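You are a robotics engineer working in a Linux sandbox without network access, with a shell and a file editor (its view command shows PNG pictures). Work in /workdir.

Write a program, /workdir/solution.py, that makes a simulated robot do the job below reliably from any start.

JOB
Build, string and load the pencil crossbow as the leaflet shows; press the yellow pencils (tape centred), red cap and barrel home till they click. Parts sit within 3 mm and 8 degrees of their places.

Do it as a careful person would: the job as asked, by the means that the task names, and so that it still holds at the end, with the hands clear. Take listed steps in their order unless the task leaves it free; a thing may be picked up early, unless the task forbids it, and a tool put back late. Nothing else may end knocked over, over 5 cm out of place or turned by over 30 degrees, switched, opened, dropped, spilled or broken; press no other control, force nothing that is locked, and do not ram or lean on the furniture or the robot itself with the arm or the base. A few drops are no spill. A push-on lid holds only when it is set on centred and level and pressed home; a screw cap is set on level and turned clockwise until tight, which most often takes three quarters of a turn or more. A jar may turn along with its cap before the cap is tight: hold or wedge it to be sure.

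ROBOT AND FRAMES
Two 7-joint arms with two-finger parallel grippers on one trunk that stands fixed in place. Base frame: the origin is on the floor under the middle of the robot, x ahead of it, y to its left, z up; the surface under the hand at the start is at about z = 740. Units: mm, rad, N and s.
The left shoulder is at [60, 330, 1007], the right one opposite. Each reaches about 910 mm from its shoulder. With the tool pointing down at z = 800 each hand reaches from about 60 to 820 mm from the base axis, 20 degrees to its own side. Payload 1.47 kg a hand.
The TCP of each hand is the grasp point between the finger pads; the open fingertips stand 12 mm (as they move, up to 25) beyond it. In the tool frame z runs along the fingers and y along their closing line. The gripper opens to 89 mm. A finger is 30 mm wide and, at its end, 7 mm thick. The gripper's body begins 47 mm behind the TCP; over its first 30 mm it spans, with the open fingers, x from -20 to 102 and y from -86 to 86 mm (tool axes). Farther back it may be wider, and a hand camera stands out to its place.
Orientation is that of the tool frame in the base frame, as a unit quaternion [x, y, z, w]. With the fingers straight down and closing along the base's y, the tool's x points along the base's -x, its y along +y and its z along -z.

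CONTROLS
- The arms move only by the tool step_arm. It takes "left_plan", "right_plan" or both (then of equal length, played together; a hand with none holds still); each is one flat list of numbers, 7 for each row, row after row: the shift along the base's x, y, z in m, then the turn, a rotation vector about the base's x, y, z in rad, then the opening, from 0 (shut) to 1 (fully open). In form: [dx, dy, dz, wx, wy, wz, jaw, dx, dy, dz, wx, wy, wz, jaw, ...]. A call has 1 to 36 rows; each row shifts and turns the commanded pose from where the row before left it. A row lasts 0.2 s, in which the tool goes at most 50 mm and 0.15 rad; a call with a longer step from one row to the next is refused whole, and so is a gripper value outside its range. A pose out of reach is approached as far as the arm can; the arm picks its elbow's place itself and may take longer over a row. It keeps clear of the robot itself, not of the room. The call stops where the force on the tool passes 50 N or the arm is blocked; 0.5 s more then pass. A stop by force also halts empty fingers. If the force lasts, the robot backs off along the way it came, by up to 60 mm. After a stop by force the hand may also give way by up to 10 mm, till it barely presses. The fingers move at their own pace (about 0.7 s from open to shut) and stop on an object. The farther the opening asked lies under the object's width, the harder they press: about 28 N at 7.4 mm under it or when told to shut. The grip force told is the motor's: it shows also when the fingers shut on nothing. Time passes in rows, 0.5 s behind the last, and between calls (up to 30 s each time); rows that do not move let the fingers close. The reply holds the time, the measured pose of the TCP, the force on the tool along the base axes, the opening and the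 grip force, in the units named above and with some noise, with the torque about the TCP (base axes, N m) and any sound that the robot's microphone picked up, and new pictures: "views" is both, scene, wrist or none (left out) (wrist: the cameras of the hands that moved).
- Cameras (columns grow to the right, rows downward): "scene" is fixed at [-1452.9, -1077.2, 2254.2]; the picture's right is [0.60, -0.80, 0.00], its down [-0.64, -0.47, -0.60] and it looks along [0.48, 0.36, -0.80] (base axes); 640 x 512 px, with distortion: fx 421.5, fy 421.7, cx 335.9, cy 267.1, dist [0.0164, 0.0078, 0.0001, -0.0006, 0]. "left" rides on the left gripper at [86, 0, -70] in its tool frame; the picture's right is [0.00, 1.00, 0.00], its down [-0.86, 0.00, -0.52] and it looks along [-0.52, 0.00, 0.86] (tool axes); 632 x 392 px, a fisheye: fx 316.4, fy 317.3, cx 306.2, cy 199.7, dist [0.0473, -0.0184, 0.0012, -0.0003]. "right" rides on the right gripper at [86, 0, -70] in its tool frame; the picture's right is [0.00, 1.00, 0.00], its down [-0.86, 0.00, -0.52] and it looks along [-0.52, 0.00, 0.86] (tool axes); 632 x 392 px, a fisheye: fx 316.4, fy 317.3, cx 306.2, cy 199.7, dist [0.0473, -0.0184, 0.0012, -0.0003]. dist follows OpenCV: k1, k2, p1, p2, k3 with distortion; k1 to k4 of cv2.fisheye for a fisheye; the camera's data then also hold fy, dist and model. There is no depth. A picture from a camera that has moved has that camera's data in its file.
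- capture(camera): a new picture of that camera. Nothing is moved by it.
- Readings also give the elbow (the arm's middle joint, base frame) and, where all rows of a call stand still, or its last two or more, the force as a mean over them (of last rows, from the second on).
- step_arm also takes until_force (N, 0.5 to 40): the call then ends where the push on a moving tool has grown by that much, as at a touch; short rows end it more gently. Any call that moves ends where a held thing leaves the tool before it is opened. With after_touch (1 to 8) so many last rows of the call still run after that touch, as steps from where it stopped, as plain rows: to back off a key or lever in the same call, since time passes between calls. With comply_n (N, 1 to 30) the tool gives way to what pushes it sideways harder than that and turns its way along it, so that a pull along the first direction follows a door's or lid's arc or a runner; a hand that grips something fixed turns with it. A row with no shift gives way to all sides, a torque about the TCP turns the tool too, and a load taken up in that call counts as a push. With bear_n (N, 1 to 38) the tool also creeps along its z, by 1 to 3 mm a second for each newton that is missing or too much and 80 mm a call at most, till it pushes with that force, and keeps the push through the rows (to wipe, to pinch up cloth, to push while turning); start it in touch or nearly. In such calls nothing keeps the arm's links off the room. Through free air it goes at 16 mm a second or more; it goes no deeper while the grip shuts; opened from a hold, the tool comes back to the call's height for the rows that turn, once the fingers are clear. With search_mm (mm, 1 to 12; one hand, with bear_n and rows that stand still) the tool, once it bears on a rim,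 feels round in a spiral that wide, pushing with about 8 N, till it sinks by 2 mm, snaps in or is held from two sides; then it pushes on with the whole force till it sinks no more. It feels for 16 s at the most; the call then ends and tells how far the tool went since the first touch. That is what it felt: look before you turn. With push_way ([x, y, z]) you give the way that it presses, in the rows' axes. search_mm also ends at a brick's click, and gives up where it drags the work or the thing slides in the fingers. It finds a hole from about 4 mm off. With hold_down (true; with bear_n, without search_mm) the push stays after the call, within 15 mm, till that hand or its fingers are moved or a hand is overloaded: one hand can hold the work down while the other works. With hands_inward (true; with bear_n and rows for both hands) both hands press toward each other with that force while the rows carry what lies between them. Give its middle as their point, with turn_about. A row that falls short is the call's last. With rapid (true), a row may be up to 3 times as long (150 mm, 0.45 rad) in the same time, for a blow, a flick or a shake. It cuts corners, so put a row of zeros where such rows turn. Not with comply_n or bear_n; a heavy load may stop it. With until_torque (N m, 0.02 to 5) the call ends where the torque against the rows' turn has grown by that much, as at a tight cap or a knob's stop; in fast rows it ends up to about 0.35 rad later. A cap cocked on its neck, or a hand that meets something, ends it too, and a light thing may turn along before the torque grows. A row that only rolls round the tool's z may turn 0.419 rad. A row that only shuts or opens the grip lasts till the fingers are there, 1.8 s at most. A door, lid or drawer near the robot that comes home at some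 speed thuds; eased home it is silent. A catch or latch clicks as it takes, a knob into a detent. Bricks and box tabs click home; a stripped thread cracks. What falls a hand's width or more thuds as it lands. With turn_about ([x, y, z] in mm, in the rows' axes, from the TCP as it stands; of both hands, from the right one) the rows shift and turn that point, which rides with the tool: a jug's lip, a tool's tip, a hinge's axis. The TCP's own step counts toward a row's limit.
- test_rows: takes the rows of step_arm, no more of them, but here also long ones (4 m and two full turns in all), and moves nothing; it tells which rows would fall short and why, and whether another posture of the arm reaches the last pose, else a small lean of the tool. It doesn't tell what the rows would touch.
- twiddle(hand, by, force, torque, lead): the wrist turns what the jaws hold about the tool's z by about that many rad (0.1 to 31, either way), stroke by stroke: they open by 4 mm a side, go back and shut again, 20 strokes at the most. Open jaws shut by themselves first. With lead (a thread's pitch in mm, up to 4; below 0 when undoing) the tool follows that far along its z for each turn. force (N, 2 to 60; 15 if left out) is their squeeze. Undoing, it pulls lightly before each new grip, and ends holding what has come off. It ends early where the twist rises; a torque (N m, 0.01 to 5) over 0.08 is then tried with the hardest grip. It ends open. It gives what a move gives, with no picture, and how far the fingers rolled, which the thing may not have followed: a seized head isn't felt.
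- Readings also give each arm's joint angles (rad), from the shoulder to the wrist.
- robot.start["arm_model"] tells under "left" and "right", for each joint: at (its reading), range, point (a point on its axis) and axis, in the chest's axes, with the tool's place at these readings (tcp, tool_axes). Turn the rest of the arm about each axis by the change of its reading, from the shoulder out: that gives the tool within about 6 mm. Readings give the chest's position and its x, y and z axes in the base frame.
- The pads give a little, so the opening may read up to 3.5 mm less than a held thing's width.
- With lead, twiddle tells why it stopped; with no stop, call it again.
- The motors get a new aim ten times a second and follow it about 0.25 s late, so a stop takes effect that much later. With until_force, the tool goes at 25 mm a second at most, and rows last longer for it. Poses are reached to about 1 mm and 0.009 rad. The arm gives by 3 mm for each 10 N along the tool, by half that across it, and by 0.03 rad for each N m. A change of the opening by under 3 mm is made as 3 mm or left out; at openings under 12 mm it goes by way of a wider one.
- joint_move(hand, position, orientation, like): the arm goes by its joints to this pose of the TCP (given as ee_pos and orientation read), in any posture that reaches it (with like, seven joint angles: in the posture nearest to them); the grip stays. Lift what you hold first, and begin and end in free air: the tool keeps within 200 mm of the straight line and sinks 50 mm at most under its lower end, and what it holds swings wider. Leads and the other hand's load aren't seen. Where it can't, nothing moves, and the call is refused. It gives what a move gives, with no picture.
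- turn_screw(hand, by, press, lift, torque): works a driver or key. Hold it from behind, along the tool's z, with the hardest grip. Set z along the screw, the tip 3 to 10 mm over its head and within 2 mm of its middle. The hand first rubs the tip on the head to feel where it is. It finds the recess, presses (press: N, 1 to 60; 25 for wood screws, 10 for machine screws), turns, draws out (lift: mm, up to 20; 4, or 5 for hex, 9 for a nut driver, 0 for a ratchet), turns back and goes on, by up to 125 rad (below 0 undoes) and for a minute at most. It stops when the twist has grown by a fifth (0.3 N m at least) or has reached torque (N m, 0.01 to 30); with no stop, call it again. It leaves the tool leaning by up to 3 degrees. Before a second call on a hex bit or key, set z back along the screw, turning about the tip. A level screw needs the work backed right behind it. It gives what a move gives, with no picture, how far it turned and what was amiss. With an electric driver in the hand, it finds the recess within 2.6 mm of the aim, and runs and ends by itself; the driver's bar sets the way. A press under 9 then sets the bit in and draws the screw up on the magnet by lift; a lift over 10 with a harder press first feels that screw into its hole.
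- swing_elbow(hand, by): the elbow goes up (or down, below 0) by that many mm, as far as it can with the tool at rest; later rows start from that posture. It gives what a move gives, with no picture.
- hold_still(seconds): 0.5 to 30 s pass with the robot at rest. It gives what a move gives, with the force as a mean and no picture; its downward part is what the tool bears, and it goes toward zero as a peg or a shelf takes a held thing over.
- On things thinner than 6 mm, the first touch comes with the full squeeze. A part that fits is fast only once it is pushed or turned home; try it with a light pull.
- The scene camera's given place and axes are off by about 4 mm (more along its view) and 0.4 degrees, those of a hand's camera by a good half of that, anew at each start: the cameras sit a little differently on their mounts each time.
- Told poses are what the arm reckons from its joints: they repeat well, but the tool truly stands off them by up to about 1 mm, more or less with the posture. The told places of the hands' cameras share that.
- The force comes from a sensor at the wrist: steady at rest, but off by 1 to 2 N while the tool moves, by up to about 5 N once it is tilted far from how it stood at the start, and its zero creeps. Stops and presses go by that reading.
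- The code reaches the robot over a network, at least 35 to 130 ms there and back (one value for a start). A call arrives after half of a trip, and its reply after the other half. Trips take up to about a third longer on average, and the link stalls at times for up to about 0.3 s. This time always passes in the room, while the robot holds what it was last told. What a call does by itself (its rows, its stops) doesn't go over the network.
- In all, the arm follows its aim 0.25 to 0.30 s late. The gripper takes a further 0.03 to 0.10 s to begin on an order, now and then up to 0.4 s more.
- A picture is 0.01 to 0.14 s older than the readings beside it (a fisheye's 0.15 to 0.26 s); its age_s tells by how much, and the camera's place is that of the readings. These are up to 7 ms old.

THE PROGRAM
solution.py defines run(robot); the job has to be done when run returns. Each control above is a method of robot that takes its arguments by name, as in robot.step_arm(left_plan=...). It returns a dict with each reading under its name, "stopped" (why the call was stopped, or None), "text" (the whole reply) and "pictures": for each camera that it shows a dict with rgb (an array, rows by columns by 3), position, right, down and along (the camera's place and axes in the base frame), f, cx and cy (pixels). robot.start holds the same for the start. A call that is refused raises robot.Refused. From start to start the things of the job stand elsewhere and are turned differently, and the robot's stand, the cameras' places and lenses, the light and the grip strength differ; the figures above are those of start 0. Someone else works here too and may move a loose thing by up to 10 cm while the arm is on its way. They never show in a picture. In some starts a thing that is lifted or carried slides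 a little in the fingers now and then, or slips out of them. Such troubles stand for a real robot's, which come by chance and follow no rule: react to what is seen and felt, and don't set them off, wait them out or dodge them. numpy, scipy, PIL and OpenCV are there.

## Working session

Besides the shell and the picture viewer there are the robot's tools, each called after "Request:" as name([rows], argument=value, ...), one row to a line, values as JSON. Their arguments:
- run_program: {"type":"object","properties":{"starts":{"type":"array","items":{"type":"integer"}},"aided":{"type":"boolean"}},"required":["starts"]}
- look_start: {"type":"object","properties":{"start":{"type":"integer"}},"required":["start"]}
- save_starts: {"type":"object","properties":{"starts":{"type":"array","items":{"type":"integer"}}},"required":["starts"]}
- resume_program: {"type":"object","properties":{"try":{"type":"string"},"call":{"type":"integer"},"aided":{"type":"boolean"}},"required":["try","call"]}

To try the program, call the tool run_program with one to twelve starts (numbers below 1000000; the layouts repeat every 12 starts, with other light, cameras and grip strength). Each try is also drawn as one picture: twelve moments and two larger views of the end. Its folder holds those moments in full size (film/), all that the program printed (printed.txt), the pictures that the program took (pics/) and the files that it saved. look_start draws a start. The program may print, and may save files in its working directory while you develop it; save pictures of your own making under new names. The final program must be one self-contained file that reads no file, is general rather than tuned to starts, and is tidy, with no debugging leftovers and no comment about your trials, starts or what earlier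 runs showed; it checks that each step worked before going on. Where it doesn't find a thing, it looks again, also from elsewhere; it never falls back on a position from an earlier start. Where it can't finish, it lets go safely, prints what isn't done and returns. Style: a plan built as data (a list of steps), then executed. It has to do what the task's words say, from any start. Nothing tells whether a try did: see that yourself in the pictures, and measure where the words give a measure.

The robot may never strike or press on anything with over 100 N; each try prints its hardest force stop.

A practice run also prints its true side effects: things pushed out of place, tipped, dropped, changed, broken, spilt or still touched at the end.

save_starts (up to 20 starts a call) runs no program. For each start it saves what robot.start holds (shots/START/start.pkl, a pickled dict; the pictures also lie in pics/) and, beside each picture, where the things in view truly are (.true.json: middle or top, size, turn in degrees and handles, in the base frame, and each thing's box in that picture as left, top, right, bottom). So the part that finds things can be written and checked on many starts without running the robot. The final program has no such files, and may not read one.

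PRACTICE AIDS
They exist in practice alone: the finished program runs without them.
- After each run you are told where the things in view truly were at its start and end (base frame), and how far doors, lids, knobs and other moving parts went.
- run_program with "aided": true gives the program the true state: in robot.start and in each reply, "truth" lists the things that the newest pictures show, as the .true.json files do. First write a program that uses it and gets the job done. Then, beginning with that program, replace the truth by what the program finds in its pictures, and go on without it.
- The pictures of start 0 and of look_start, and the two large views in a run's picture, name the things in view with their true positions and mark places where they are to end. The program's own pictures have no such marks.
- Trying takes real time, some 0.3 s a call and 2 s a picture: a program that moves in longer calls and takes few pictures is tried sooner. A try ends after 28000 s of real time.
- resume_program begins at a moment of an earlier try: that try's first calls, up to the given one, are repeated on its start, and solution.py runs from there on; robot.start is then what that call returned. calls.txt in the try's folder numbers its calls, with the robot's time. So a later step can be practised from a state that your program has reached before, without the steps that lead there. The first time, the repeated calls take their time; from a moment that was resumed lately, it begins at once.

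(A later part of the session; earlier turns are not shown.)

```bash
cd /workdir && cat src/g_grasp.py
```

```text
# ---------------------------------------------------------------- choosing a grip

# Pairs of faces to grip by: their middle, the axis across them, their distance and their half sizes.
# A part is built in only by the pairs that close along its y.
FACES = {
    "saddle": [((0, 0, 9.75), 1, 28, (14, 0, 9.75))],
    "cap": [((0, 0, 4.6), 1, 34.2, (17.1, 0, 4.6)), ((19.05, 0, 7.55), 0, 72.3, (0, 7.4, 3))],
    "band": [((0, 0, 0), 1, 21.8, (7.1, 0, 6.1)), ((0, 0, 0), 0, 14.2, (0, 10.9, 6.1))],
    "peg": [((0, 0, 0), 1, 21.7, (12.8, 0, 6.1)), ((-8.25, 0, 12.25), 0, 71.9, (0, 4.65, 8.5))],
    "tip": [((0, 0, 0), 1, 23, (11.5, 0, 6.7)), ((0, 0, 0), 0, 23, (0, 11.5, 6.7)), ((5, 0, 0), 2, 13.4, (6, 11.5, 0))],
    "yellow": [((x, 0, 0), 1, 8, (12, 0, 1.5)) for x in (-72, 72, -75, 75, -58, 58, 0)],
    "green": [((x, 0, 0), 1, 8, (12, 0, 1.5)) for x in (15, 8, 22, -50, -72)],
    "barrel": [((x, 0, 0), 1, 8, (12, 0, 1.5)) for x in (0, 3, 25)],
    "dart": [((-19, 0, 0), 1, 3, (12, 0, 1))],
}
MOST_LEAN = 62
APPROACH = 35.0
RELEASE = 6.0
SQUASH = {"tip": 0.35}  # the share of its width by which a part may give in a grip

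Grip = collections.namedtuple("Grip", "tool width cost")
# The poses that a part has to be held in, the last being where it is let go, from at most `drop` above it.
Seat = collections.namedtuple("Seat", "poses hands drop cost")
Choice = collections.namedtuple("Choice", "cost arm part T grip opening seat drop")


@functools.lru_cache(None)
def grips(kind, final):
    """Tool poses in a part's frame. They cost more the less of the faces the pads cover."""
    found = []
    depths = (5, 4, 3, 2.3) if kind in RODS else (7, 5.5, 4, 2.5, 1, -0.5, -2, -4)
    sides = (0,) if kind in RODS + ("saddle",) else (0, 3, -3, 6, -6, 10, -10)
    for rank, (centre, axis, width, half) in enumerate(FACES[kind]):
        if final and axis != 1:
            continue
        y, end = np.eye(3)[axis], fingertip(width)
        face = centre + np.unique(grid(1, 1, 1, step=0.25) * half, axis=0)
        for sign, pitch in itertools.product((1, -1), np.arange(0, 360, 7.5)):
            z = apply(turn(y, pitch), EX if axis == 2 else -EZ)
            base = pose(np.c_[np.cross(sign * y, z), sign * y, z], centre)
            local = apply(inverse(base), face)
            for depth, side in itertools.product(depths, sides):
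                covered = np.mean((np.abs(local[:, 0] - side) < 14.2) & (local[:, 2] < depth - 1.2))
                if covered > 0.3:
                    cost = 2.5 * (1 - covered) + 0.04 * abs(side) + 0.1 * rank + (5 - depth) / width * (kind in RODS)
                    found.append(Grip(base @ shift(side, 0, depth - end), width, cost))
    return found


def release_opening(width):
    return max(width + RELEASE, 14.0)


def effort(hand, tools, drop=0.0):
    """How awkward each of many tool poses is for a hand, and how far its last joint is turned in them."""
    lean = np.degrees(np.arccos(np.clip(-tools[:, 2, 2], -1, 1)))
    wrist = tools[:, :3, 3] - WRIST * tools[:, :3, 2] - SHOULDER[hand]
    stretch, roll = np.linalg.norm(wrist, axis=1), wrap(heading(tools[:, :3, 0].T) - heading(wrist.T))
    cost = (lean / 25) ** 2 + (np.maximum(stretch - 660, 0) / 55) ** 2 + ramp(np.abs(roll), 145, 165)
    lowest = (tools[:, 2, :3] @ palm(30).corners.T).min(1) + tools[:, 2, 3] + drop
    return np.where((lean > MOST_LEAN) | (stretch > REACH) | (lowest < TABLE), np.inf, cost), roll


def choose(cell, part, seats, options, symmetries=None, usable=lambda index: True):
    """The best hand and grip with which to take a part and bring it to one of the seats, or None."""
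    tools, widths, costs = (np.array(column) for column in zip(*options))
    poses = [part.T @ S for S in symmetries or SYMMETRIES[part.kind]]
    ranked = []
    for h, hand in enumerate(HANDS):
        for p, T in enumerate(poses):
            taking, roll = effort(hand, T @ tools)
            for failed in cell.spoilt:
                taking += 2 * (np.abs((T @ tools - failed)[:, :3] * [30, 30, 30, 1]).max((1, 2)) < 4)
            index = np.flatnonzero(taking < np.inf)
            for s, seat in enumerate(seats):
                if hand in seat.hands:
                    placing, last_roll = effort(hand, seat.poses[-1] @ tools[index], seat.drop)
                    turning = np.abs(last_roll - roll[index]) / (120 if part.kind == "tip" else 400)
                    total = costs[index] + taking[index] + 1.5 * placing + turning + seat.cost
                    ranked.append(np.c_[total, np.tile([h, p, s], (len(index), 1)), index][total < np.inf])
    ranked = np.vstack(ranked + [np.zeros((0, 5))])

    @functools.lru_cache(None)
    def take(h, p, g):
        """The further cost of the opening and the room at the part, and that opening."""
        arm, T = cell.arms[HANDS[h]], poses[p] @ tools[g]
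        best = None
        for extra, play in ((0, 11), (0.3, 7), (0.8, 4.5)):
            opening = min(max(widths[g] + play, 14), FULL_OPENING)
            room = cell.room(arm, T, opening, 3, alone=True)
            if room > 1 and all(cell.room(arm, T @ shift(z=-back), opening, 3, alone=True) > 1 for back in (12, 24, APPROACH)):
                best = min(best or (np.inf,), (extra + 0.3 * (3 - room), opening))
            if room >= 3:
                break
        if best and cell.room(arm, T, widths[g], 3, without=[part], alone=True) > (2 if part.kind in RODS else 0):
            if all(arm.chain.posture(U) is not None for U in (T, T @ shift(z=-APPROACH))):
                return best
        return None

    @functools.lru_cache(None)
    def put(h, s, g):
        """The further cost of the drop and the room at the seat, and that drop."""
        arm, held = cell.arms[HANDS[h]], [T @ tools[g] for T in seats[s].poses]
        for drop in np.arange(0, seats[s].drop + 0.1):
            room = 3
            for T in held[::-1]:
                room = cell.room(arm, raised(T, drop), release_opening(widths[g]), room, without=[part], alone=True) if room > 0 else room
            if room > (0.3 if drop else 1):
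                if all(arm.chain.posture(T) is not None for T in held + [raised(held[0], 30)]):
                    return 0.25 * drop + 0.3 * (3 - room) * (drop == 0), drop
                break
        return None

    best = None
    for cost, *indices in ranked[np.argsort(ranked[:, 0])]:
        if best and cost > best.cost - 0.05 or put.cache_info().currsize > 2500:
            break
        h, p, s, g = map(int, indices)
        if take(h, p, g) and put(h, s, g):
            cost += take(h, p, g)[0] + put(h, s, g)[0]
            if (best is None or cost < best.cost) and usable(s):
                best = Choice(cost, cell.arms[HANDS[h]], part, poses[p], options[g], take(h, p, g)[1], seats[s], put(h, s, g)[1])
    log("   choose", part.kind, len(options), len(ranked), take.cache_info().currsize, put.cache_info().currsize, DESCRIBE(best))
    return best


# ---------------------------------------------------------------- taking and letting go

def last_look(cell, arm, part, T):
    """How far sideways a part lies from the pose at which it is about to be gripped."""
    view, screens = arm.look(), cell.bodies([part])
    seen, rod = Part(part.kind, T, (1, 1, 1, 0.003, 0.003, 0.003)), part.kind in RODS
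    align(seen, [view], apply(pose(T[:3, :3]), grid(0, 4, 0)) if rod else grid(4, 4, 0), screens, most=None)
    for _ in range(2):
        fit([seen], [view], (3, 2, 1.5), screens, settle=False)
        ray = seen.middle() - view.eye()
        seen.T = shift(*ray * (T - seen.T)[2, 3] / ray[2]) @ seen.T
    offset = (seen.T - T)[:3, 3]
    log("   last look", rel(T, seen.T), round(seen.score, 2), round(part.score, 2))
    if seen.score < 0.5 * part.score or np.linalg.norm(offset) > 5:
        raise Failure(f"the {part.kind} is not where it was")
    return offset - rod * T[:3, 0] * (offset @ T[:3, 0])


def pick(cell, choice, lift=30):
    """Grips a part, after a last look at it, and lifts it."""
    arm, part, grip = choice.arm, choice.part, choice.grip
    cell.travel(arm, choice.T @ grip.tool @ shift(z=-APPROACH), choice.opening)
    target = shift(*last_look(cell, arm, part, choice.T)) @ choice.T @ grip.tool
    if not arm.move(target @ shift(z=-9), mm=5, until_force=3):
        arm.move(target, mm=1.5, until_force=3, rest=1)
    short = inverse(target) @ arm.tool()
    if short[2, 3] > -2.2:
        arm.settle(target @ shift(z=min(short[2, 3], 0) * bool(arm.rig.reply["stopped"])), 0.35)
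        arm.set_jaw(0)
    log("   picked", rel(target, arm.tool()), "opening", arm.opening(), "width", grip.width, "force", arm.force())
    play = min(2.5, grip.width / 2)
    if arm.jaw or not -max(play, SQUASH.get(part.kind, 0) * grip.width) < arm.opening() - grip.width < play:
        cell.spoilt.append(target)
        arm.set_jaw(choice.opening)
        arm.move(target @ shift(z=-APPROACH), mm=10)
        raise Failure(f"the fingers did not get hold of the {part.kind}")
    miss = (inverse(arm.tool()) @ target)[:3, 3]
    arm.load, arm.width = Part(part.kind, shift(miss[0], 0, miss[2]) @ inverse(grip.tool), hand=arm.hand), grip.width
    cell.loose.remove(part)
    if lift:
        start = arm.tool()
        stopped = arm.move(raised(start, 12), mm=3, until_force=6)
        cell.check_load(arm)
        if stopped and arm.tool()[2, 3] < start[2, 3] + 8:
            arm.move(start, mm=3)
            let_go(cell, arm)
            raise Failure(f"the {part.kind} is stuck")
        arm.lift(lift - 12)
        cell.check_load(arm)


def let_go(cell, arm):
    """Opens the fingers a little and draws them up. Gives the part, where it was left."""
    cell.check_load(arm)
    part, arm.load = Part(arm.load.kind, arm.tool() @ arm.load.T), None
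    cell.loose.append(part)
    arm.set_jaw(release_opening(arm.width))
    arm.lift(APPROACH)
    return part


def holding(arm, T):
    """The tool pose that puts the load at a pose."""
    return T @ inverse(arm.load.T)


def sight_load(cell, arm):
    """Finds the jig, and how the load sits in the fingers, in one picture. Gives that view."""
    view, load = arm.look(), arm.load
    if not cell.refit("jig", [view], [load]) and not cell.refit("jig", [view], [load], reach=12):
        raise Failure("the jig is not where it was")
    steady = Part(load.kind, load.T, (0.8, 0.15, 0.25, 0.002, 0.004, 0.002), arm.hand)
    if load.kind not in RODS:
        align(steady, [view], grid(2, 0, 0, step=0.25), most=None)
    fit([steady], [view], (3, 2, 1.5), settle=False)
    pivot, slid = shift(z=fingertip(arm.width) - 5), []
    for pitch in (0, 5, -5, 11, -11, 18, -18, 26, -26):
        slid.append(Part(load.kind, pivot @ turn(EY, pitch) @ inverse(pivot) @ load.T, (3, 0.15, 1.5, 0.002, 0.05, 0.002), arm.hand))
        slid[-1].agreement = align(slid[-1], [view], grid(10, 0, 8) + [0, 0, 3], most=None)
    slid = [fit([part], [view], (4, 3, 2, 1.5), settle=False) for part in sorted(slid, key=lambda part: -part.agreement)[:3]]
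    slid = max(slid, key=lambda part: part.score)
    log("   in hand", rel(load.T, steady.T), round(steady.score, 2), "slid", rel(load.T, slid.T), round(slid.score, 2), TRUTH(Part(load.kind, arm.tool() @ steady.T)))
    best = slid if slid.score > steady.score + 0.15 else steady
    if best.score < 0.9 * LEAST_SCORE["peg" if load.kind in RODS else load.kind]:
        raise Failure(f"the {load.kind} does not sit in the fingers as it should")
    arm.load = best
    return view


def lower(cell, arm, T, below=1.0):
    """Sets the load down gently at a pose, or on whatever it meets before."""
    target = holding(arm, T)
    arm.settle(raised(target, 7))
    arm.move(raised(target, -below), mm=1, until_force=2)
    log("   lowered", rel(T, arm.tool() @ arm.load.T), arm.rig.reply["stopped"] and "touch")
    cell.check_load(arm)


# ---------------------------------------------------------------- setting a part down to take it anew

def free_places(cell, part):
    """Two places on the tray with room around them, the better first."""
    tray = cell.furniture["tray"]
    places = apply(tray.T, grid(60, 90, 0, step=15) + [0, 0, BOARD])
    things = [apply(b.T, b.shape.skin) for b in cell.loose if b is not part]
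    things = np.vstack(things + [apply(tray.T, np.vstack(tray.shape.pieces[1:]))])
    room = np.linalg.norm(places[:, None, :2] - things[:, :2], axis=2).min(1)
    stretch = np.linalg.norm(places[:, None, :2] - [s[:2] for s in SHOULDER.values()], axis=2).max(1)
    places = places[np.argsort(0.1 * stretch - np.minimum(room, 80))]
    return [places[0], next(place for place in places if np.linalg.norm(place - places[0]) > 70)]


def resting_on(kind, R, place):
    """The pose of a part that touches a level top, with its middle over a place."""
    R = pose(R[:3, :3])
    return shift(*place - np.r_[apply(R, SHAPES[kind].centre)[:2], apply(R, SHAPES[kind].corners)[:, 2].min()]) @ R


def staging_seats(cell, part):
    """Seats from which a part could be taken better: upright, about to fall upright, or at least nearer to upright."""
    tilt = min(angle(part.T[:3, :3] @ S[:3, 2], EZ) for S in SYMMETRIES[part.kind])
    stands = [(np.eye(4), 0)] + [(turn(axis, a), 1 + (a / 14) ** 2) for axis in (EX, EY) for a in (-27, -14, 14, 27) if tilt > 40]
    stands += [(R, 25) for R in resting_attitudes(part.kind) if 40 < angle(R[:3, 2], EZ) < tilt - 30 and part.kind not in RODS]
    seats = []
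    for (rank, place), (R, cost), yaw in itertools.product(enumerate(free_places(cell, part)), stands, range(0, 360, 30)):
        T = resting_on(part.kind, turn(EZ, yaw) @ R, place)
        if clearance(Part(part.kind, raised(T, 4)), cell.bodies([part]), 3) >= 3:
            seats.append(Seat([T], HANDS, 0, cost + 0.3 * rank))
    return seats


def set_down(cell, arm, T):
    cell.travel(arm, holding(arm, raised(T, 20)))
    lower(cell, arm, T, 3)
    return let_go(cell, arm)


def restage(cell, part, seat):
    """Moves a part to where it can be taken for its seat."""
    @functools.lru_cache(None)
    def leads_on(index):
        T = seats[index].poses[0]
        if seats[index].cost > 20:
            return True
        foot = np.r_[apply(T, part.shape.centre)[:2], Part(part.kind, T).heights()[0]]
        staged = Part(part.kind, resting_on(part.kind, turn(EZ, heading(T[:3, 0])), foot))
        cell.loose[cell.loose.index(part)] = staged
        onward = choose(cell, staged, [seat], grips(part.kind, True))
        cell.loose[cell.loose.index(staged)] = part
        return onward is not None and onward.cost < 5

    seats = staging_seats(cell, part)
    choice = choose(cell, part, seats, grips(part.kind, False), usable=leads_on)
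    if choice is None:
        cell.misses += 1
        raise Failure(f"the {part.kind} can't be gripped as it lies")
    pick(cell, choice)
    return set_down(cell, choice.arm, choice.seat.poses[0])


def fetch(cell, part, seat):
    """Takes a loose part with a grip that suits its seat, setting it down on the way if need be."""
    for attempt in range(5):
        choice = choose(cell, part, [seat], grips(part.kind, True))
        if choice and (choice.cost < 6 + 2 * attempt or part.kind == "tip"):
            pick(cell, choice)
            return choice
        if part.kind == "tip":
            break
        part = cell.locate(part.kind, seat.hands, restage(cell, part, seat).middle())
    raise Failure(f"no grip on the {part.kind} suits its seat")


# ---------------------------------------------------------------- the tips and their string
#
# A string that is pinched against a tip's side ends up wound round the bow. So a tip is only taken for building in
# where it stands with the string running straight out between the fingers.

RING = np.array([-5.45, 0, 18.8])
STRING = 150.0  # from ring to ring when it is straight but not stretched
HANG = 170.0  # from the ring of a held tip down to the foot of the one that hangs from it
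LANDING, WAITING = (-78, -58, JIG_TOP), (-105, -58, JIG_TOP)  # where the second tip stands on the jig, at first and turned


def twin(cell, part):
    other = next((other for other in cell.bodies([part]) if other.kind == "tip"), None)
    if other is None:
        raise Failure("the other tip was not found")
    return other


def upright(part):
    return angle(part.T[:3, 2], EZ) < 20


def ring_at(R, point):
    """The pose of a tip whose ring is at a point."""
    return pose(R[:3, :3], point - R[:3, :3] @ RING)


def string_way(part, other):
    """The heading of the straight line to the other tip, counted from a tip's mouth."""
    return heading(apply(inverse(part.T) @ other.T, RING) - RING)


def arc(centre, bearings, slope, length):
    """Points round a centre, from bearing to bearing, at a slope above it."""
    legs = [np.linspace(a, a + wrap(b - a), 2 + int(abs(wrap(b - a)) / 25)) for a, b in zip(bearings, bearings[1:])]
    return [centre + apply(turn(EZ, b) @ turn(EY, -slope), [length, 0, 0]) for b in np.concatenate(legs)]


def carry_slowly(cell, arm, poses):
    """Carries the load through poses along straight legs, so that the string is led."""
    path = [lifted(arm.hand, holding(arm, T), 0) for T in poses[:-1]] + [holding(arm, poses[-1])]
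    if not cell.follow(arm, path, 4, mm=14, rad=0.09):
        turned = lifted(arm.hand, pose(path[0][:3, :3], arm.tool()[:3, 3]), arm.tool()[2, 3] + 20)
        joints = arm.chain.posture(turned)
        if joints is None or not arm.swing(turned, joints) or not cell.follow(arm, path, 2, mm=14, rad=0.09):
            raise Failure("the string can't be led that way")


def lead(cell, arm, bearings, slope, T):
    """Leads the held tip round the mounted one to a pose, facing it, with the string straight and above the work."""
    anchor = apply(twin(cell, arm.load).T, RING)
    bearings = [heading(apply(arm.tool() @ arm.load.T, RING) - anchor)] + [heading(cell.jig()[:3, 0]) + b for b in bearings]
    carry_slowly(cell, arm, [ring_at(turn(EZ, heading(anchor - p)), p) for p in arc(anchor, bearings, slope, STRING - 3)] + [T])


def stand_twin(cell, arm, R, place):
    """Lets the loose tip hang from the held one, which rights it and frees its string, and stands it on a place."""
    other, held = twin(cell, arm.load), arm.tool() @ arm.load.T
    ring, high = apply(other.T, RING), TABLE + 95 + HANG
    rising = [np.r_[apply(held, RING)[:2], max(ring[2] + 75, held[2, 3] + 25)], ring + 120 * EZ, np.r_[ring[:2], high]]
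    rising += 20 * unit((place - ring) * [1, 1, 0])
    above = lifted(arm.hand, holding(arm, ring_at(R, np.r_[place[:2], high])), 0) @ arm.load.T
    carry_slowly(cell, arm, [ring_at(held, point) for point in rising] + [above])
    other.T = ring_at(np.eye(4), place + 25.5 * EZ)
    arm.play(arm.still(12))
    arm.move(holding(arm, ring_at(R, place + (HANG - 25) * EZ)), mm=6, rest=2)
    cell.check_load(arm)
    return other


def comb(cell, arm):
    """Stands the loose tip on the tray, and lays the held one down behind its shut end."""
    R, place = arm.tool() @ arm.load.T, apply(cell.furniture["tray"].T, [0, 0, BOARD])
    other, yaw, views = stand_twin(cell, arm, R, place), stance(arm.tool())[6], []
    for bearings in ((yaw - 60, yaw - 60), (yaw - 60, yaw + 60)):
        carry_slowly(cell, arm, [ring_at(R, point) for point in arc(apply(other.T, RING), bearings, 62, 120)])
        views.append(arm.look())
    found = cell.make_out(other, views, 45) or other
    log("   stood", found.middle() - place, round(angle(found.T[:3, 2], EZ)), round(heading(found.T[:3, 0])), round(found.score, 2), TRUTH(found))
    other.T, behind = found.T, heading(found.T[:3, 0]) + 172
    ring = apply(other.T, RING)
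    T = resting_on("tip", R, np.r_[arc(ring, (behind, behind), 0, 95)[0][:2], place[2]])
    points = arc(ring, (yaw + 60, behind), 62, 125) + arc(ring, (behind, behind), 35, 122)
    carry_slowly(cell, arm, [ring_at(R, point) for point in points] + [raised(T, 20)])
    lower(cell, arm, T, 3)
    let_go(cell, arm)
    cell.combed = other.middle()


def waiting_pose(cell, part):
    """The second tip's pose on the jig, facing the mounted one."""
    place = apply(cell.jig(), WAITING)
    return resting_on("tip", turn(EZ, heading(apply(twin(cell, part).T, RING) - place)), place)


def set_waiting(cell, arm):
    """Stands the second tip on the jig, having drawn the string off the shut end of the first."""
    T = waiting_pose(cell, arm.load)
    lead(cell, arm, (190, 166), 30, raised(T, 15))
    lower(cell, arm, T, 3)
    cell.combed = let_go(cell, arm).middle()


def take_by_pin(cell, part, other):
    """Takes an upright tip so that it can be turned with its string passing under the fingertips."""
    grasp = shift(RING[0], 0, 14) @ turn(EZ, string_way(part, other))
    leans = [(0, 0)] + [(toward, 10) for toward in range(0, 360, 60)]
    options = [Grip(grasp @ leaning(yaw, *lean) @ shift(z=-fingertip(6)), 6.2, abs(np.sin(np.radians(yaw))))
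               for yaw in range(0, 360, 15) for lean in leans]
    choice = choose(cell, part, [Seat([waiting_pose(cell, part)], HANDS, 0, 0)], options)
    if choice:
        pick(cell, choice, 55)
    return choice and choice.arm


def take_anyhow(cell, parts):
    """Takes whichever of the loose tips is the easier to hold over the tray as it lies."""
    place = apply(cell.furniture["tray"].T, [0, 0, BOARD + 25])
    choices = [choose(cell, part, [Seat([resting_on("tip", part.T, place)], HANDS, 0, 0)], grips("tip", False)) for part in parts]
    choice = min(filter(None, choices), key=lambda c: c.cost, default=None)
    if choice is None:
        cell.misses += 1
        raise Failure("neither tip can be gripped as it lies")
    pick(cell, choice)
    return choice.arm
```

```bash
cd /workdir && sed -n 1,290p src/h_steps.py
```

```text
# ---------------------------------------------------------------- the crossbow as the leaflet shows it

# Each part's kind and its pose on the jig
SEATS = {
    "saddle": ("saddle", shift(0, 0, 48)),
    "first yellow pencil": ("yellow", shift(4.2, 0, 56.6) @ turn(EZ, 90)),
    "second yellow pencil": ("yellow", shift(-4.2, 0, 56.6) @ turn(EZ, 90)),
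    "first green pencil": ("green", shift(-64, 4.2, 63.8)),
    "second green pencil": ("green", shift(-64, -4.2, 63.8)),
    "cap": ("cap", shift(0, 0, 62.1)),
    "right band": ("band", shift(0, -53.8, 56.6) @ turn(EZ, 90)),
    "left band": ("band", shift(0, 53.8, 56.6) @ turn(EZ, -90)),
    "peg": ("peg", shift(-141.5, 0, 63.8)),
    "barrel": ("barrel", shift(49.5, 0, 75.6)),
    "right tip": ("tip", shift(0, -79.3, 56.6) @ turn(EZ, 90)),
    "left tip": ("tip", shift(0, 79.3, 56.6) @ turn(EZ, -90)),
    "dart": ("dart", shift(89.5, 0, 75.6)),
}

# How a part slides on: along or against its x, how far from its seat it meets its guides, where and how high
# it can be rested on them to feel their height, where the hand stops, the guides' kind, and the hands that can do it
Thread = collections.namedtuple("Thread", "sign entry rest rise stop guides hands")
THREADS = {
    "band": Thread(1, 40.8, 24, 9.56, 0, "yellow", ("right",)),
    "tip": Thread(1, 19.7, 6, 10.16, -1.5, "yellow", ("right",)),
    "peg": Thread(1, 22.7, 6, 9.56, -1.5, "green", ("left",)),
    "dart": Thread(-1, 79.7, 75, 5.4, 39, "barrel", HANDS),
}
# Where the fingertips press, on the jig, the heading of their closing line, their opening and the first force tried
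Press = collections.namedtuple("Press", "point across opening force")
PRESSES = {
    "first yellow pencil": Press((0, 0, 60.8), 90, 38, 12),
    "second yellow pencil": Press((-14, 0, 60.8), 90, 38, 19),
    "cap": Press((-2, 0, 72.5), 0, 0, 27),
    "barrel": Press((32, 0, 79.6), 0, 0, 23),
}


def goal(cell, name):
    return cell.jig() @ SEATS[name][1]


def matched(part, T):
    """A part's pose, taken by that one of its symmetries which is nearest to another pose."""
    return min((part.T @ S for S in SYMMETRIES[part.kind]), key=lambda U: apart(U, T)[1])


def misplacement(part, T):
    """A part's offset from a pose in that pose's axes, and the angle between them."""
    U = matched(part, T)
    degrees = angle(U[:3, 0], T[:3, 0]) if part.kind in RODS else apart(U, T)[1]
    return apply(inverse(T), U[:3, 3]), degrees


def in_place(part, T):
    offset, degrees = misplacement(part, T)
    return np.linalg.norm(offset * [1, 1, 0.7]) < 2.2 and degrees < (6 if part.kind in THREADS else 4)


def adopt(cell, name, part):
    """Counts a part as built in."""
    T = goal(cell, name)
    cell.loose.remove(part)
    cell.built[name] = Part(part.kind, T @ shift(*misplacement(part, T)[0][:2]))


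def verify(cell, arm, name, part):
    """Looks whether a part that was let go sits in its place."""
    views = cell.inspect(arm, goal(cell, name)[:3, 3], ROD_VIEWS if part.kind in ("yellow", "green") else CHECK_VIEWS)
    part.T = goal(cell, name)
    if not cell.refit("jig", views):
        raise Failure("the jig is not where it was")
    screens, fits = cell.bodies([part]), []
    for along in (0, 4):
        seen = Part(part.kind, goal(cell, name), (3, 1, 1, 0.001 if part.kind in RODS else 0.03, 0.03, 0.03))
        align(seen, views, apply(pose(seen.T[:3, :3]), grid(2 * along, along / 2, along / 2)), screens, most=None)
        fits.append(fit([seen], views, (4, 3, 2, 1.5), screens, settle=False))
    seen = max(fits, key=lambda p: p.score)
    log("   verify", name, rel(goal(cell, name), seen.T), [round(float(p.score), 2) for p in fits], TRUTH(seen))
    if seen.convincing():
        part.T = seen.T
    if not seen.convincing() or not in_place(seen, goal(cell, name)):
        raise Failure(f"the {name} is not in its place")
    adopt(cell, name, part)


# ---------------------------------------------------------------- working with shut fingers

def upright_hand(cell, poses_for, opening, without):
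    """The handiest arm and upright tool poses that are free and in reach; poses_for gives them for a turn of the hand."""
    options = []
    for arm, flip in itertools.product(cell.arms.values(), (0, 180)):
        poses = poses_for(flip)
        if all(cell.room(arm, T, opening, 2, without=without, alone=True) > 0.5 and arm.chain.posture(T) is not None for T in poses):
            distance, degrees = apart(arm.tool(), poses[0])
            options.append((effort(arm.hand, np.array(poses))[0].max() + distance / 400 + degrees / 400, arm, poses))
    if not options:
        raise Failure("no hand can get there")
    return min(options, key=lambda option: option[0])[1:]


def shove(cell, part, T, distance):
    """Pushes a rod by its end, with the fingers' edge, to a pose from some distance along its x."""
    end = part.shape.centre[0] + np.sign(distance) * (part.shape.half[0] + 16)
    height = fingertip(0) - (8 if part.kind == "dart" else 3)
    aside = 0 if part.kind in ("dart", "barrel") else 3 * np.sign(apply(inverse(T), cell.jig()[:3, 3])[1])
    stations = [T @ shift(end + distance + 5 * np.sign(distance), -aside, height + up) for up in (30, 0)] + [T @ shift(end, -aside, height)]
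    arm, (above, start, finish) = upright_hand(cell, lambda flip: [S @ turn(EZ, flip) @ DOWN for S in stations], 0, [part])
    cell.travel(arm, above, 0)
    if not arm.move(start, mm=4, until_force=2):
        arm.settle(start)
        back = shift(*T[:3, 0] * np.sign(distance) * 4)
        if not arm.move(back @ finish, mm=2, until_force=3):
            arm.move(finish, mm=0.6, until_force=2, rest=2)
        log("   shoved", rel(finish, arm.tool()), arm.rig.reply["stopped"] and "touch", arm.force())
        arm.move(back @ arm.tool())
    arm.lift(APPROACH)
    return arm


def hold_jig(cell, worker, tools):
    """Has the other hand hold the jig down, clear of the worker in all its poses."""
    arm, options = cell.rig.other(worker), []
    in_way = [Body(shape, T) for T in tools for shape in hand_shapes(30)]
    links = worker.chain.links(worker.joints())
    for spot, lean, yaw in itertools.product(lattice((-150, -120, -75, 52), (-68, -50, 50, 68)), (0, 15, 30, 40), range(0, 360, 45)):
        point = apply(cell.jig(), [*spot, JIG_TOP])
        away, inset = point - tools[-1][:3, 3], min(spot[0] + 165, 75 - spot[0]) + 87.5 - abs(spot[1])
        for toward in (heading(-away), arm.bearing(point))[:1 + bool(lean)]:
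            R = leaning(yaw, toward, lean)
            T = shift(*point - np.r_[apply(R, [0, 0, fingertip(0)])[:2], apply(R, fingers(0).corners)[:, 2].min()]) @ R
            options.append((0.5 * effort(arm.hand, T[None])[0][0] + (250 / np.linalg.norm(away)) ** 2 + 70 / inset, T))
    best = np.inf, None
    for cost, T in sorted(options, key=lambda option: option[0]):
        if cost >= best[0]:
            break
        room = min(clearance(Body(shape, U), in_way, 60) for U in (raised(T, 30), raised(T, 70)) for shape in hand_shapes(0)[2:])
        cost += ((60 - room) / 15) ** 2
        if room > 15 and cost < best[0] and all(cell.room(arm, raised(T, up), 0, 9, alone=True) > 8 for up in (9, 25, 50)):
            postures = [arm.chain.posture(raised(T, up)) for up in (0, 110)]
            if all(joints is not None for joints in postures):
                cost += (max(190 - np.linalg.norm(arm.chain.links(postures[0])[:, None] - links, axis=2).min(), 0) / 25) ** 2
                best = min(best, (cost, T), key=lambda option: option[0])
    T = best[1]
    if T is None:
        raise Failure("there is no room to hold the jig")
    log("   hold", round(best[0], 1), apply(inverse(cell.jig()) @ T, [0, 0, 24.6]), stance(T))
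    cell.holder = arm
    cell.travel(arm, raised(T, 30), 0)
    arm.move(raised(T, 5), mm=5, until_force=3)
    if not arm.move(raised(T, -5), mm=1, until_force=3):
        raise Failure("the holding hand did not find the jig")
    arm.play(arm.still(8), bear_n=20, hold_down=True, push_way=[0, 0, -1])
    log("   held", rel(T, arm.tool()), arm.force())


def free_jig(cell):
    arm = cell.holder
    if arm:
        arm.lift(45)
        cell.park(arm)
        cell.holder = None


# ---------------------------------------------------------------- the steps

def lay(cell, name):
    """Lays a part into its seat from above."""
    kind = SEATS[name][0]
    part = cell.locate(kind, HANDS, goal(cell, name)[:3, 3])
    offset, degrees = misplacement(part, goal(cell, name))
    if in_place(part, goal(cell, name)):
        return adopt(cell, name, part)
    if kind in RODS and np.linalg.norm(offset[1:]) < 2 and degrees < 2.5 and abs(offset[0]) < 30 and cell.attempt < 4:
        return verify(cell, shove(cell, part, goal(cell, name), offset[0]), name, part)
    choice = fetch(cell, part, Seat([goal(cell, name)], HANDS, 11 * (kind in RODS), 0))
    arm = choice.arm
    cell.travel(arm, holding(arm, raised(goal(cell, name), max(choice.drop + 12, 18))))
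    sight_load(cell, arm)
    T = raised(goal(cell, name), choice.drop)
    if cell.room(arm, raised(holding(arm, T), 3), arm.width) < 0 or not arm.reaches([holding(arm, T)]):
        raise Failure(f"the {name} has slid too far in the fingers")
    cell.clicks = cell.rig.clicks
    lower(cell, arm, T)
    verify(cell, arm, name, let_go(cell, arm))


def press(cell, name):
    """Presses a part home with the fingertips until it clicks."""
    point, across, opening, force = PRESSES[name]
    top = cell.jig() @ shift(*point) @ shift(z=fingertip(opening))
    arm, (above, near) = upright_hand(cell, lambda flip: [raised(top, up) @ turn(EZ, across + 90 + flip) @ DOWN for up in (22, 4)], opening, [])
    if cell.rig.clicks == cell.clicks:
        cell.travel(arm, above, opening)
        arm.move(near, mm=5, until_force=3)
        arm.settle(near)
        arm.move(raised(near, -9), mm=1, until_force=3)
        touch = arm.tool()
        for push in np.minimum(force + np.array([0, 7, 14]), 38):
            arm.move(raised(touch, -26), mm=0.8, until_force=float(push))
            log("   pressed", push, rel(raised(near, -4), arm.tool()), arm.force(), cell.rig.clicks - cell.clicks)
            if cell.rig.clicks > cell.clicks:
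                break
        arm.lift(APPROACH)
    part = cell.built.pop(name)
    cell.loose.append(part)
    try:
        verify(cell, arm, name, part)
    except Failure:
        adopt(cell, name, part)
        raise
    if cell.rig.clicks == cell.clicks:
        raise Failure(f"the {name} did not click")


def out_from(T, thread, distance, up=0.0):
    """The pose of a part that is still some way from its seat on its guides."""
    return raised(T @ shift(-thread.sign * distance), up)


def on_guides(cell, name, thread, view, screens):
    """A part's seat, moved sideways and turned onto the rods that guide it as the view shows them."""
    known = [part for part in cell.built.values() if part.kind == thread.guides]
    guides = [Part(part.kind, part.T, (1, 0.4, 0.02, 1e-4, 1e-4, 0.004)) for part in known]
    fit(guides, [view], (3, 2, 1.5), cell.bodies(known) + screens, settle=False)
    local = np.array([inverse(goal(cell, name)) @ guide.T for guide in guides])
    slopes = local[:, 1, 0] / local[:, 0, 0]
    aside = np.mean(local[:, 1, 3] - slopes * local[:, 0, 3])
    log("   guides", round(aside, 2), np.degrees(slopes), [round(float(g.score), 2) for g in guides])
    return goal(cell, name) @ shift(y=aside) @ turn(EZ, np.degrees(slopes.mean()))


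def slide(cell, arm, T, thread):
    """Pushes the load along its guides step by step, giving way sideways. Gives how far it stays from its seat."""
    rest, axes = arm.feel(), T[:3, :3] * [thread.sign, 1, 1]
    for _ in range(60):
        cell.check_load(arm)
        short = (T - arm.tool() @ arm.load.T)[:3, 3] @ axes[:, 0]
        force = (arm.force() - rest) @ axes
        log("      slide", rel(T, arm.tool() @ arm.load.T), "F", force, "M", arm.read("ft_torque") @ axes)
        entering = short > thread.entry - 4
        if short < thread.stop + 0.3 or -force[0] > (2.5 if thread.sign < 0 else 5 if entering or short < 1.5 else 9):
            break
        step = 1.0 if entering or short < 2.5 else min(4, 1 + (thread.entry - short) / 6, short - 1.6)
        give = np.where(np.abs(force[1:]) > 0.4, force[1:] * [0.12, 0.2], 0)
        arm.play([arm.row(np.r_[axes @ [min(step, short - thread.stop), *give], 0, 0, 0])] + arm.still(3))
    return short


def finish_slide(cell, arm, name, thread):
    """Makes up for what the jig has given way."""
    if thread.sign > 0 and cell.refit("jig", [arm.look()], [arm.load], reach=6):
        T = goal(cell, name)
        if (T - arm.tool() @ arm.load.T)[:3, 3] @ T[:3, 0] > 0.8:
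            slide(cell, arm, T, thread)


def enter(cell, arm, name, thread):
    """Feels the guides' height with the load, then slides it onto them."""
    view = sight_load(cell, arm)
    T = on_guides(cell, name, thread, view, [arm.load])
    resting = out_from(T, thread, thread.rest, thread.rise)
    if min(cell.room(arm, holding(arm, U), arm.width) for U in (resting, out_from(T, thread, thread.stop))) < -0.5:
        raise Failure(f"the {name} has slid too far in the fingers")
    arm.settle(holding(arm, raised(resting, 4)))
    touched = arm.move(holding(arm, raised(resting, -5)), mm=0.5, until_force=1 if thread.sign < 0 else 1.5)
    cell.check_load(arm)
    felt = (resting - arm.tool() @ arm.load.T)[2, 3]
    log("   touch", rel(resting, arm.tool() @ arm.load.T), bool(touched))
    if not touched:
        raise Failure(f"the {name} did not meet its guides")
    arm.load.T = arm.load.T @ shift(z=felt)
    arm.lift(3)
    arm.move(holding(arm, out_from(T, thread, thread.entry + 4, thread.rise + 3)), mm=8)
    for aside, up in ((0, 0), (0, 0.7), (0, -0.7), (0.8, 0), (-0.8, 0), (0, 1.4), (0, -1.4), (1.5, 0), (-1.5, 0)):
        start = holding(arm, out_from(T, thread, thread.entry + 3, up) @ shift(y=aside))
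        arm.move(start, mm=6, until_force=4)
        arm.settle(start, 0.15)
        if slide(cell, arm, T, thread) < thread.entry - 5:
            return finish_slide(cell, arm, name, thread)
        log("   jammed", aside, up)
        arm.move(shift(*-5 * thread.sign * T[:3, 0]) @ arm.tool(), mm=3)
    arm.lift(APPROACH)
    raise Failure(f"the {name} does not go on")


def engaged(part, T, thread):
    offset, degrees = misplacement(part, T)
    return np.linalg.norm(offset[1:]) < 5 and degrees < 25 and -15 < -thread.sign * offset[0] < thread.entry
```

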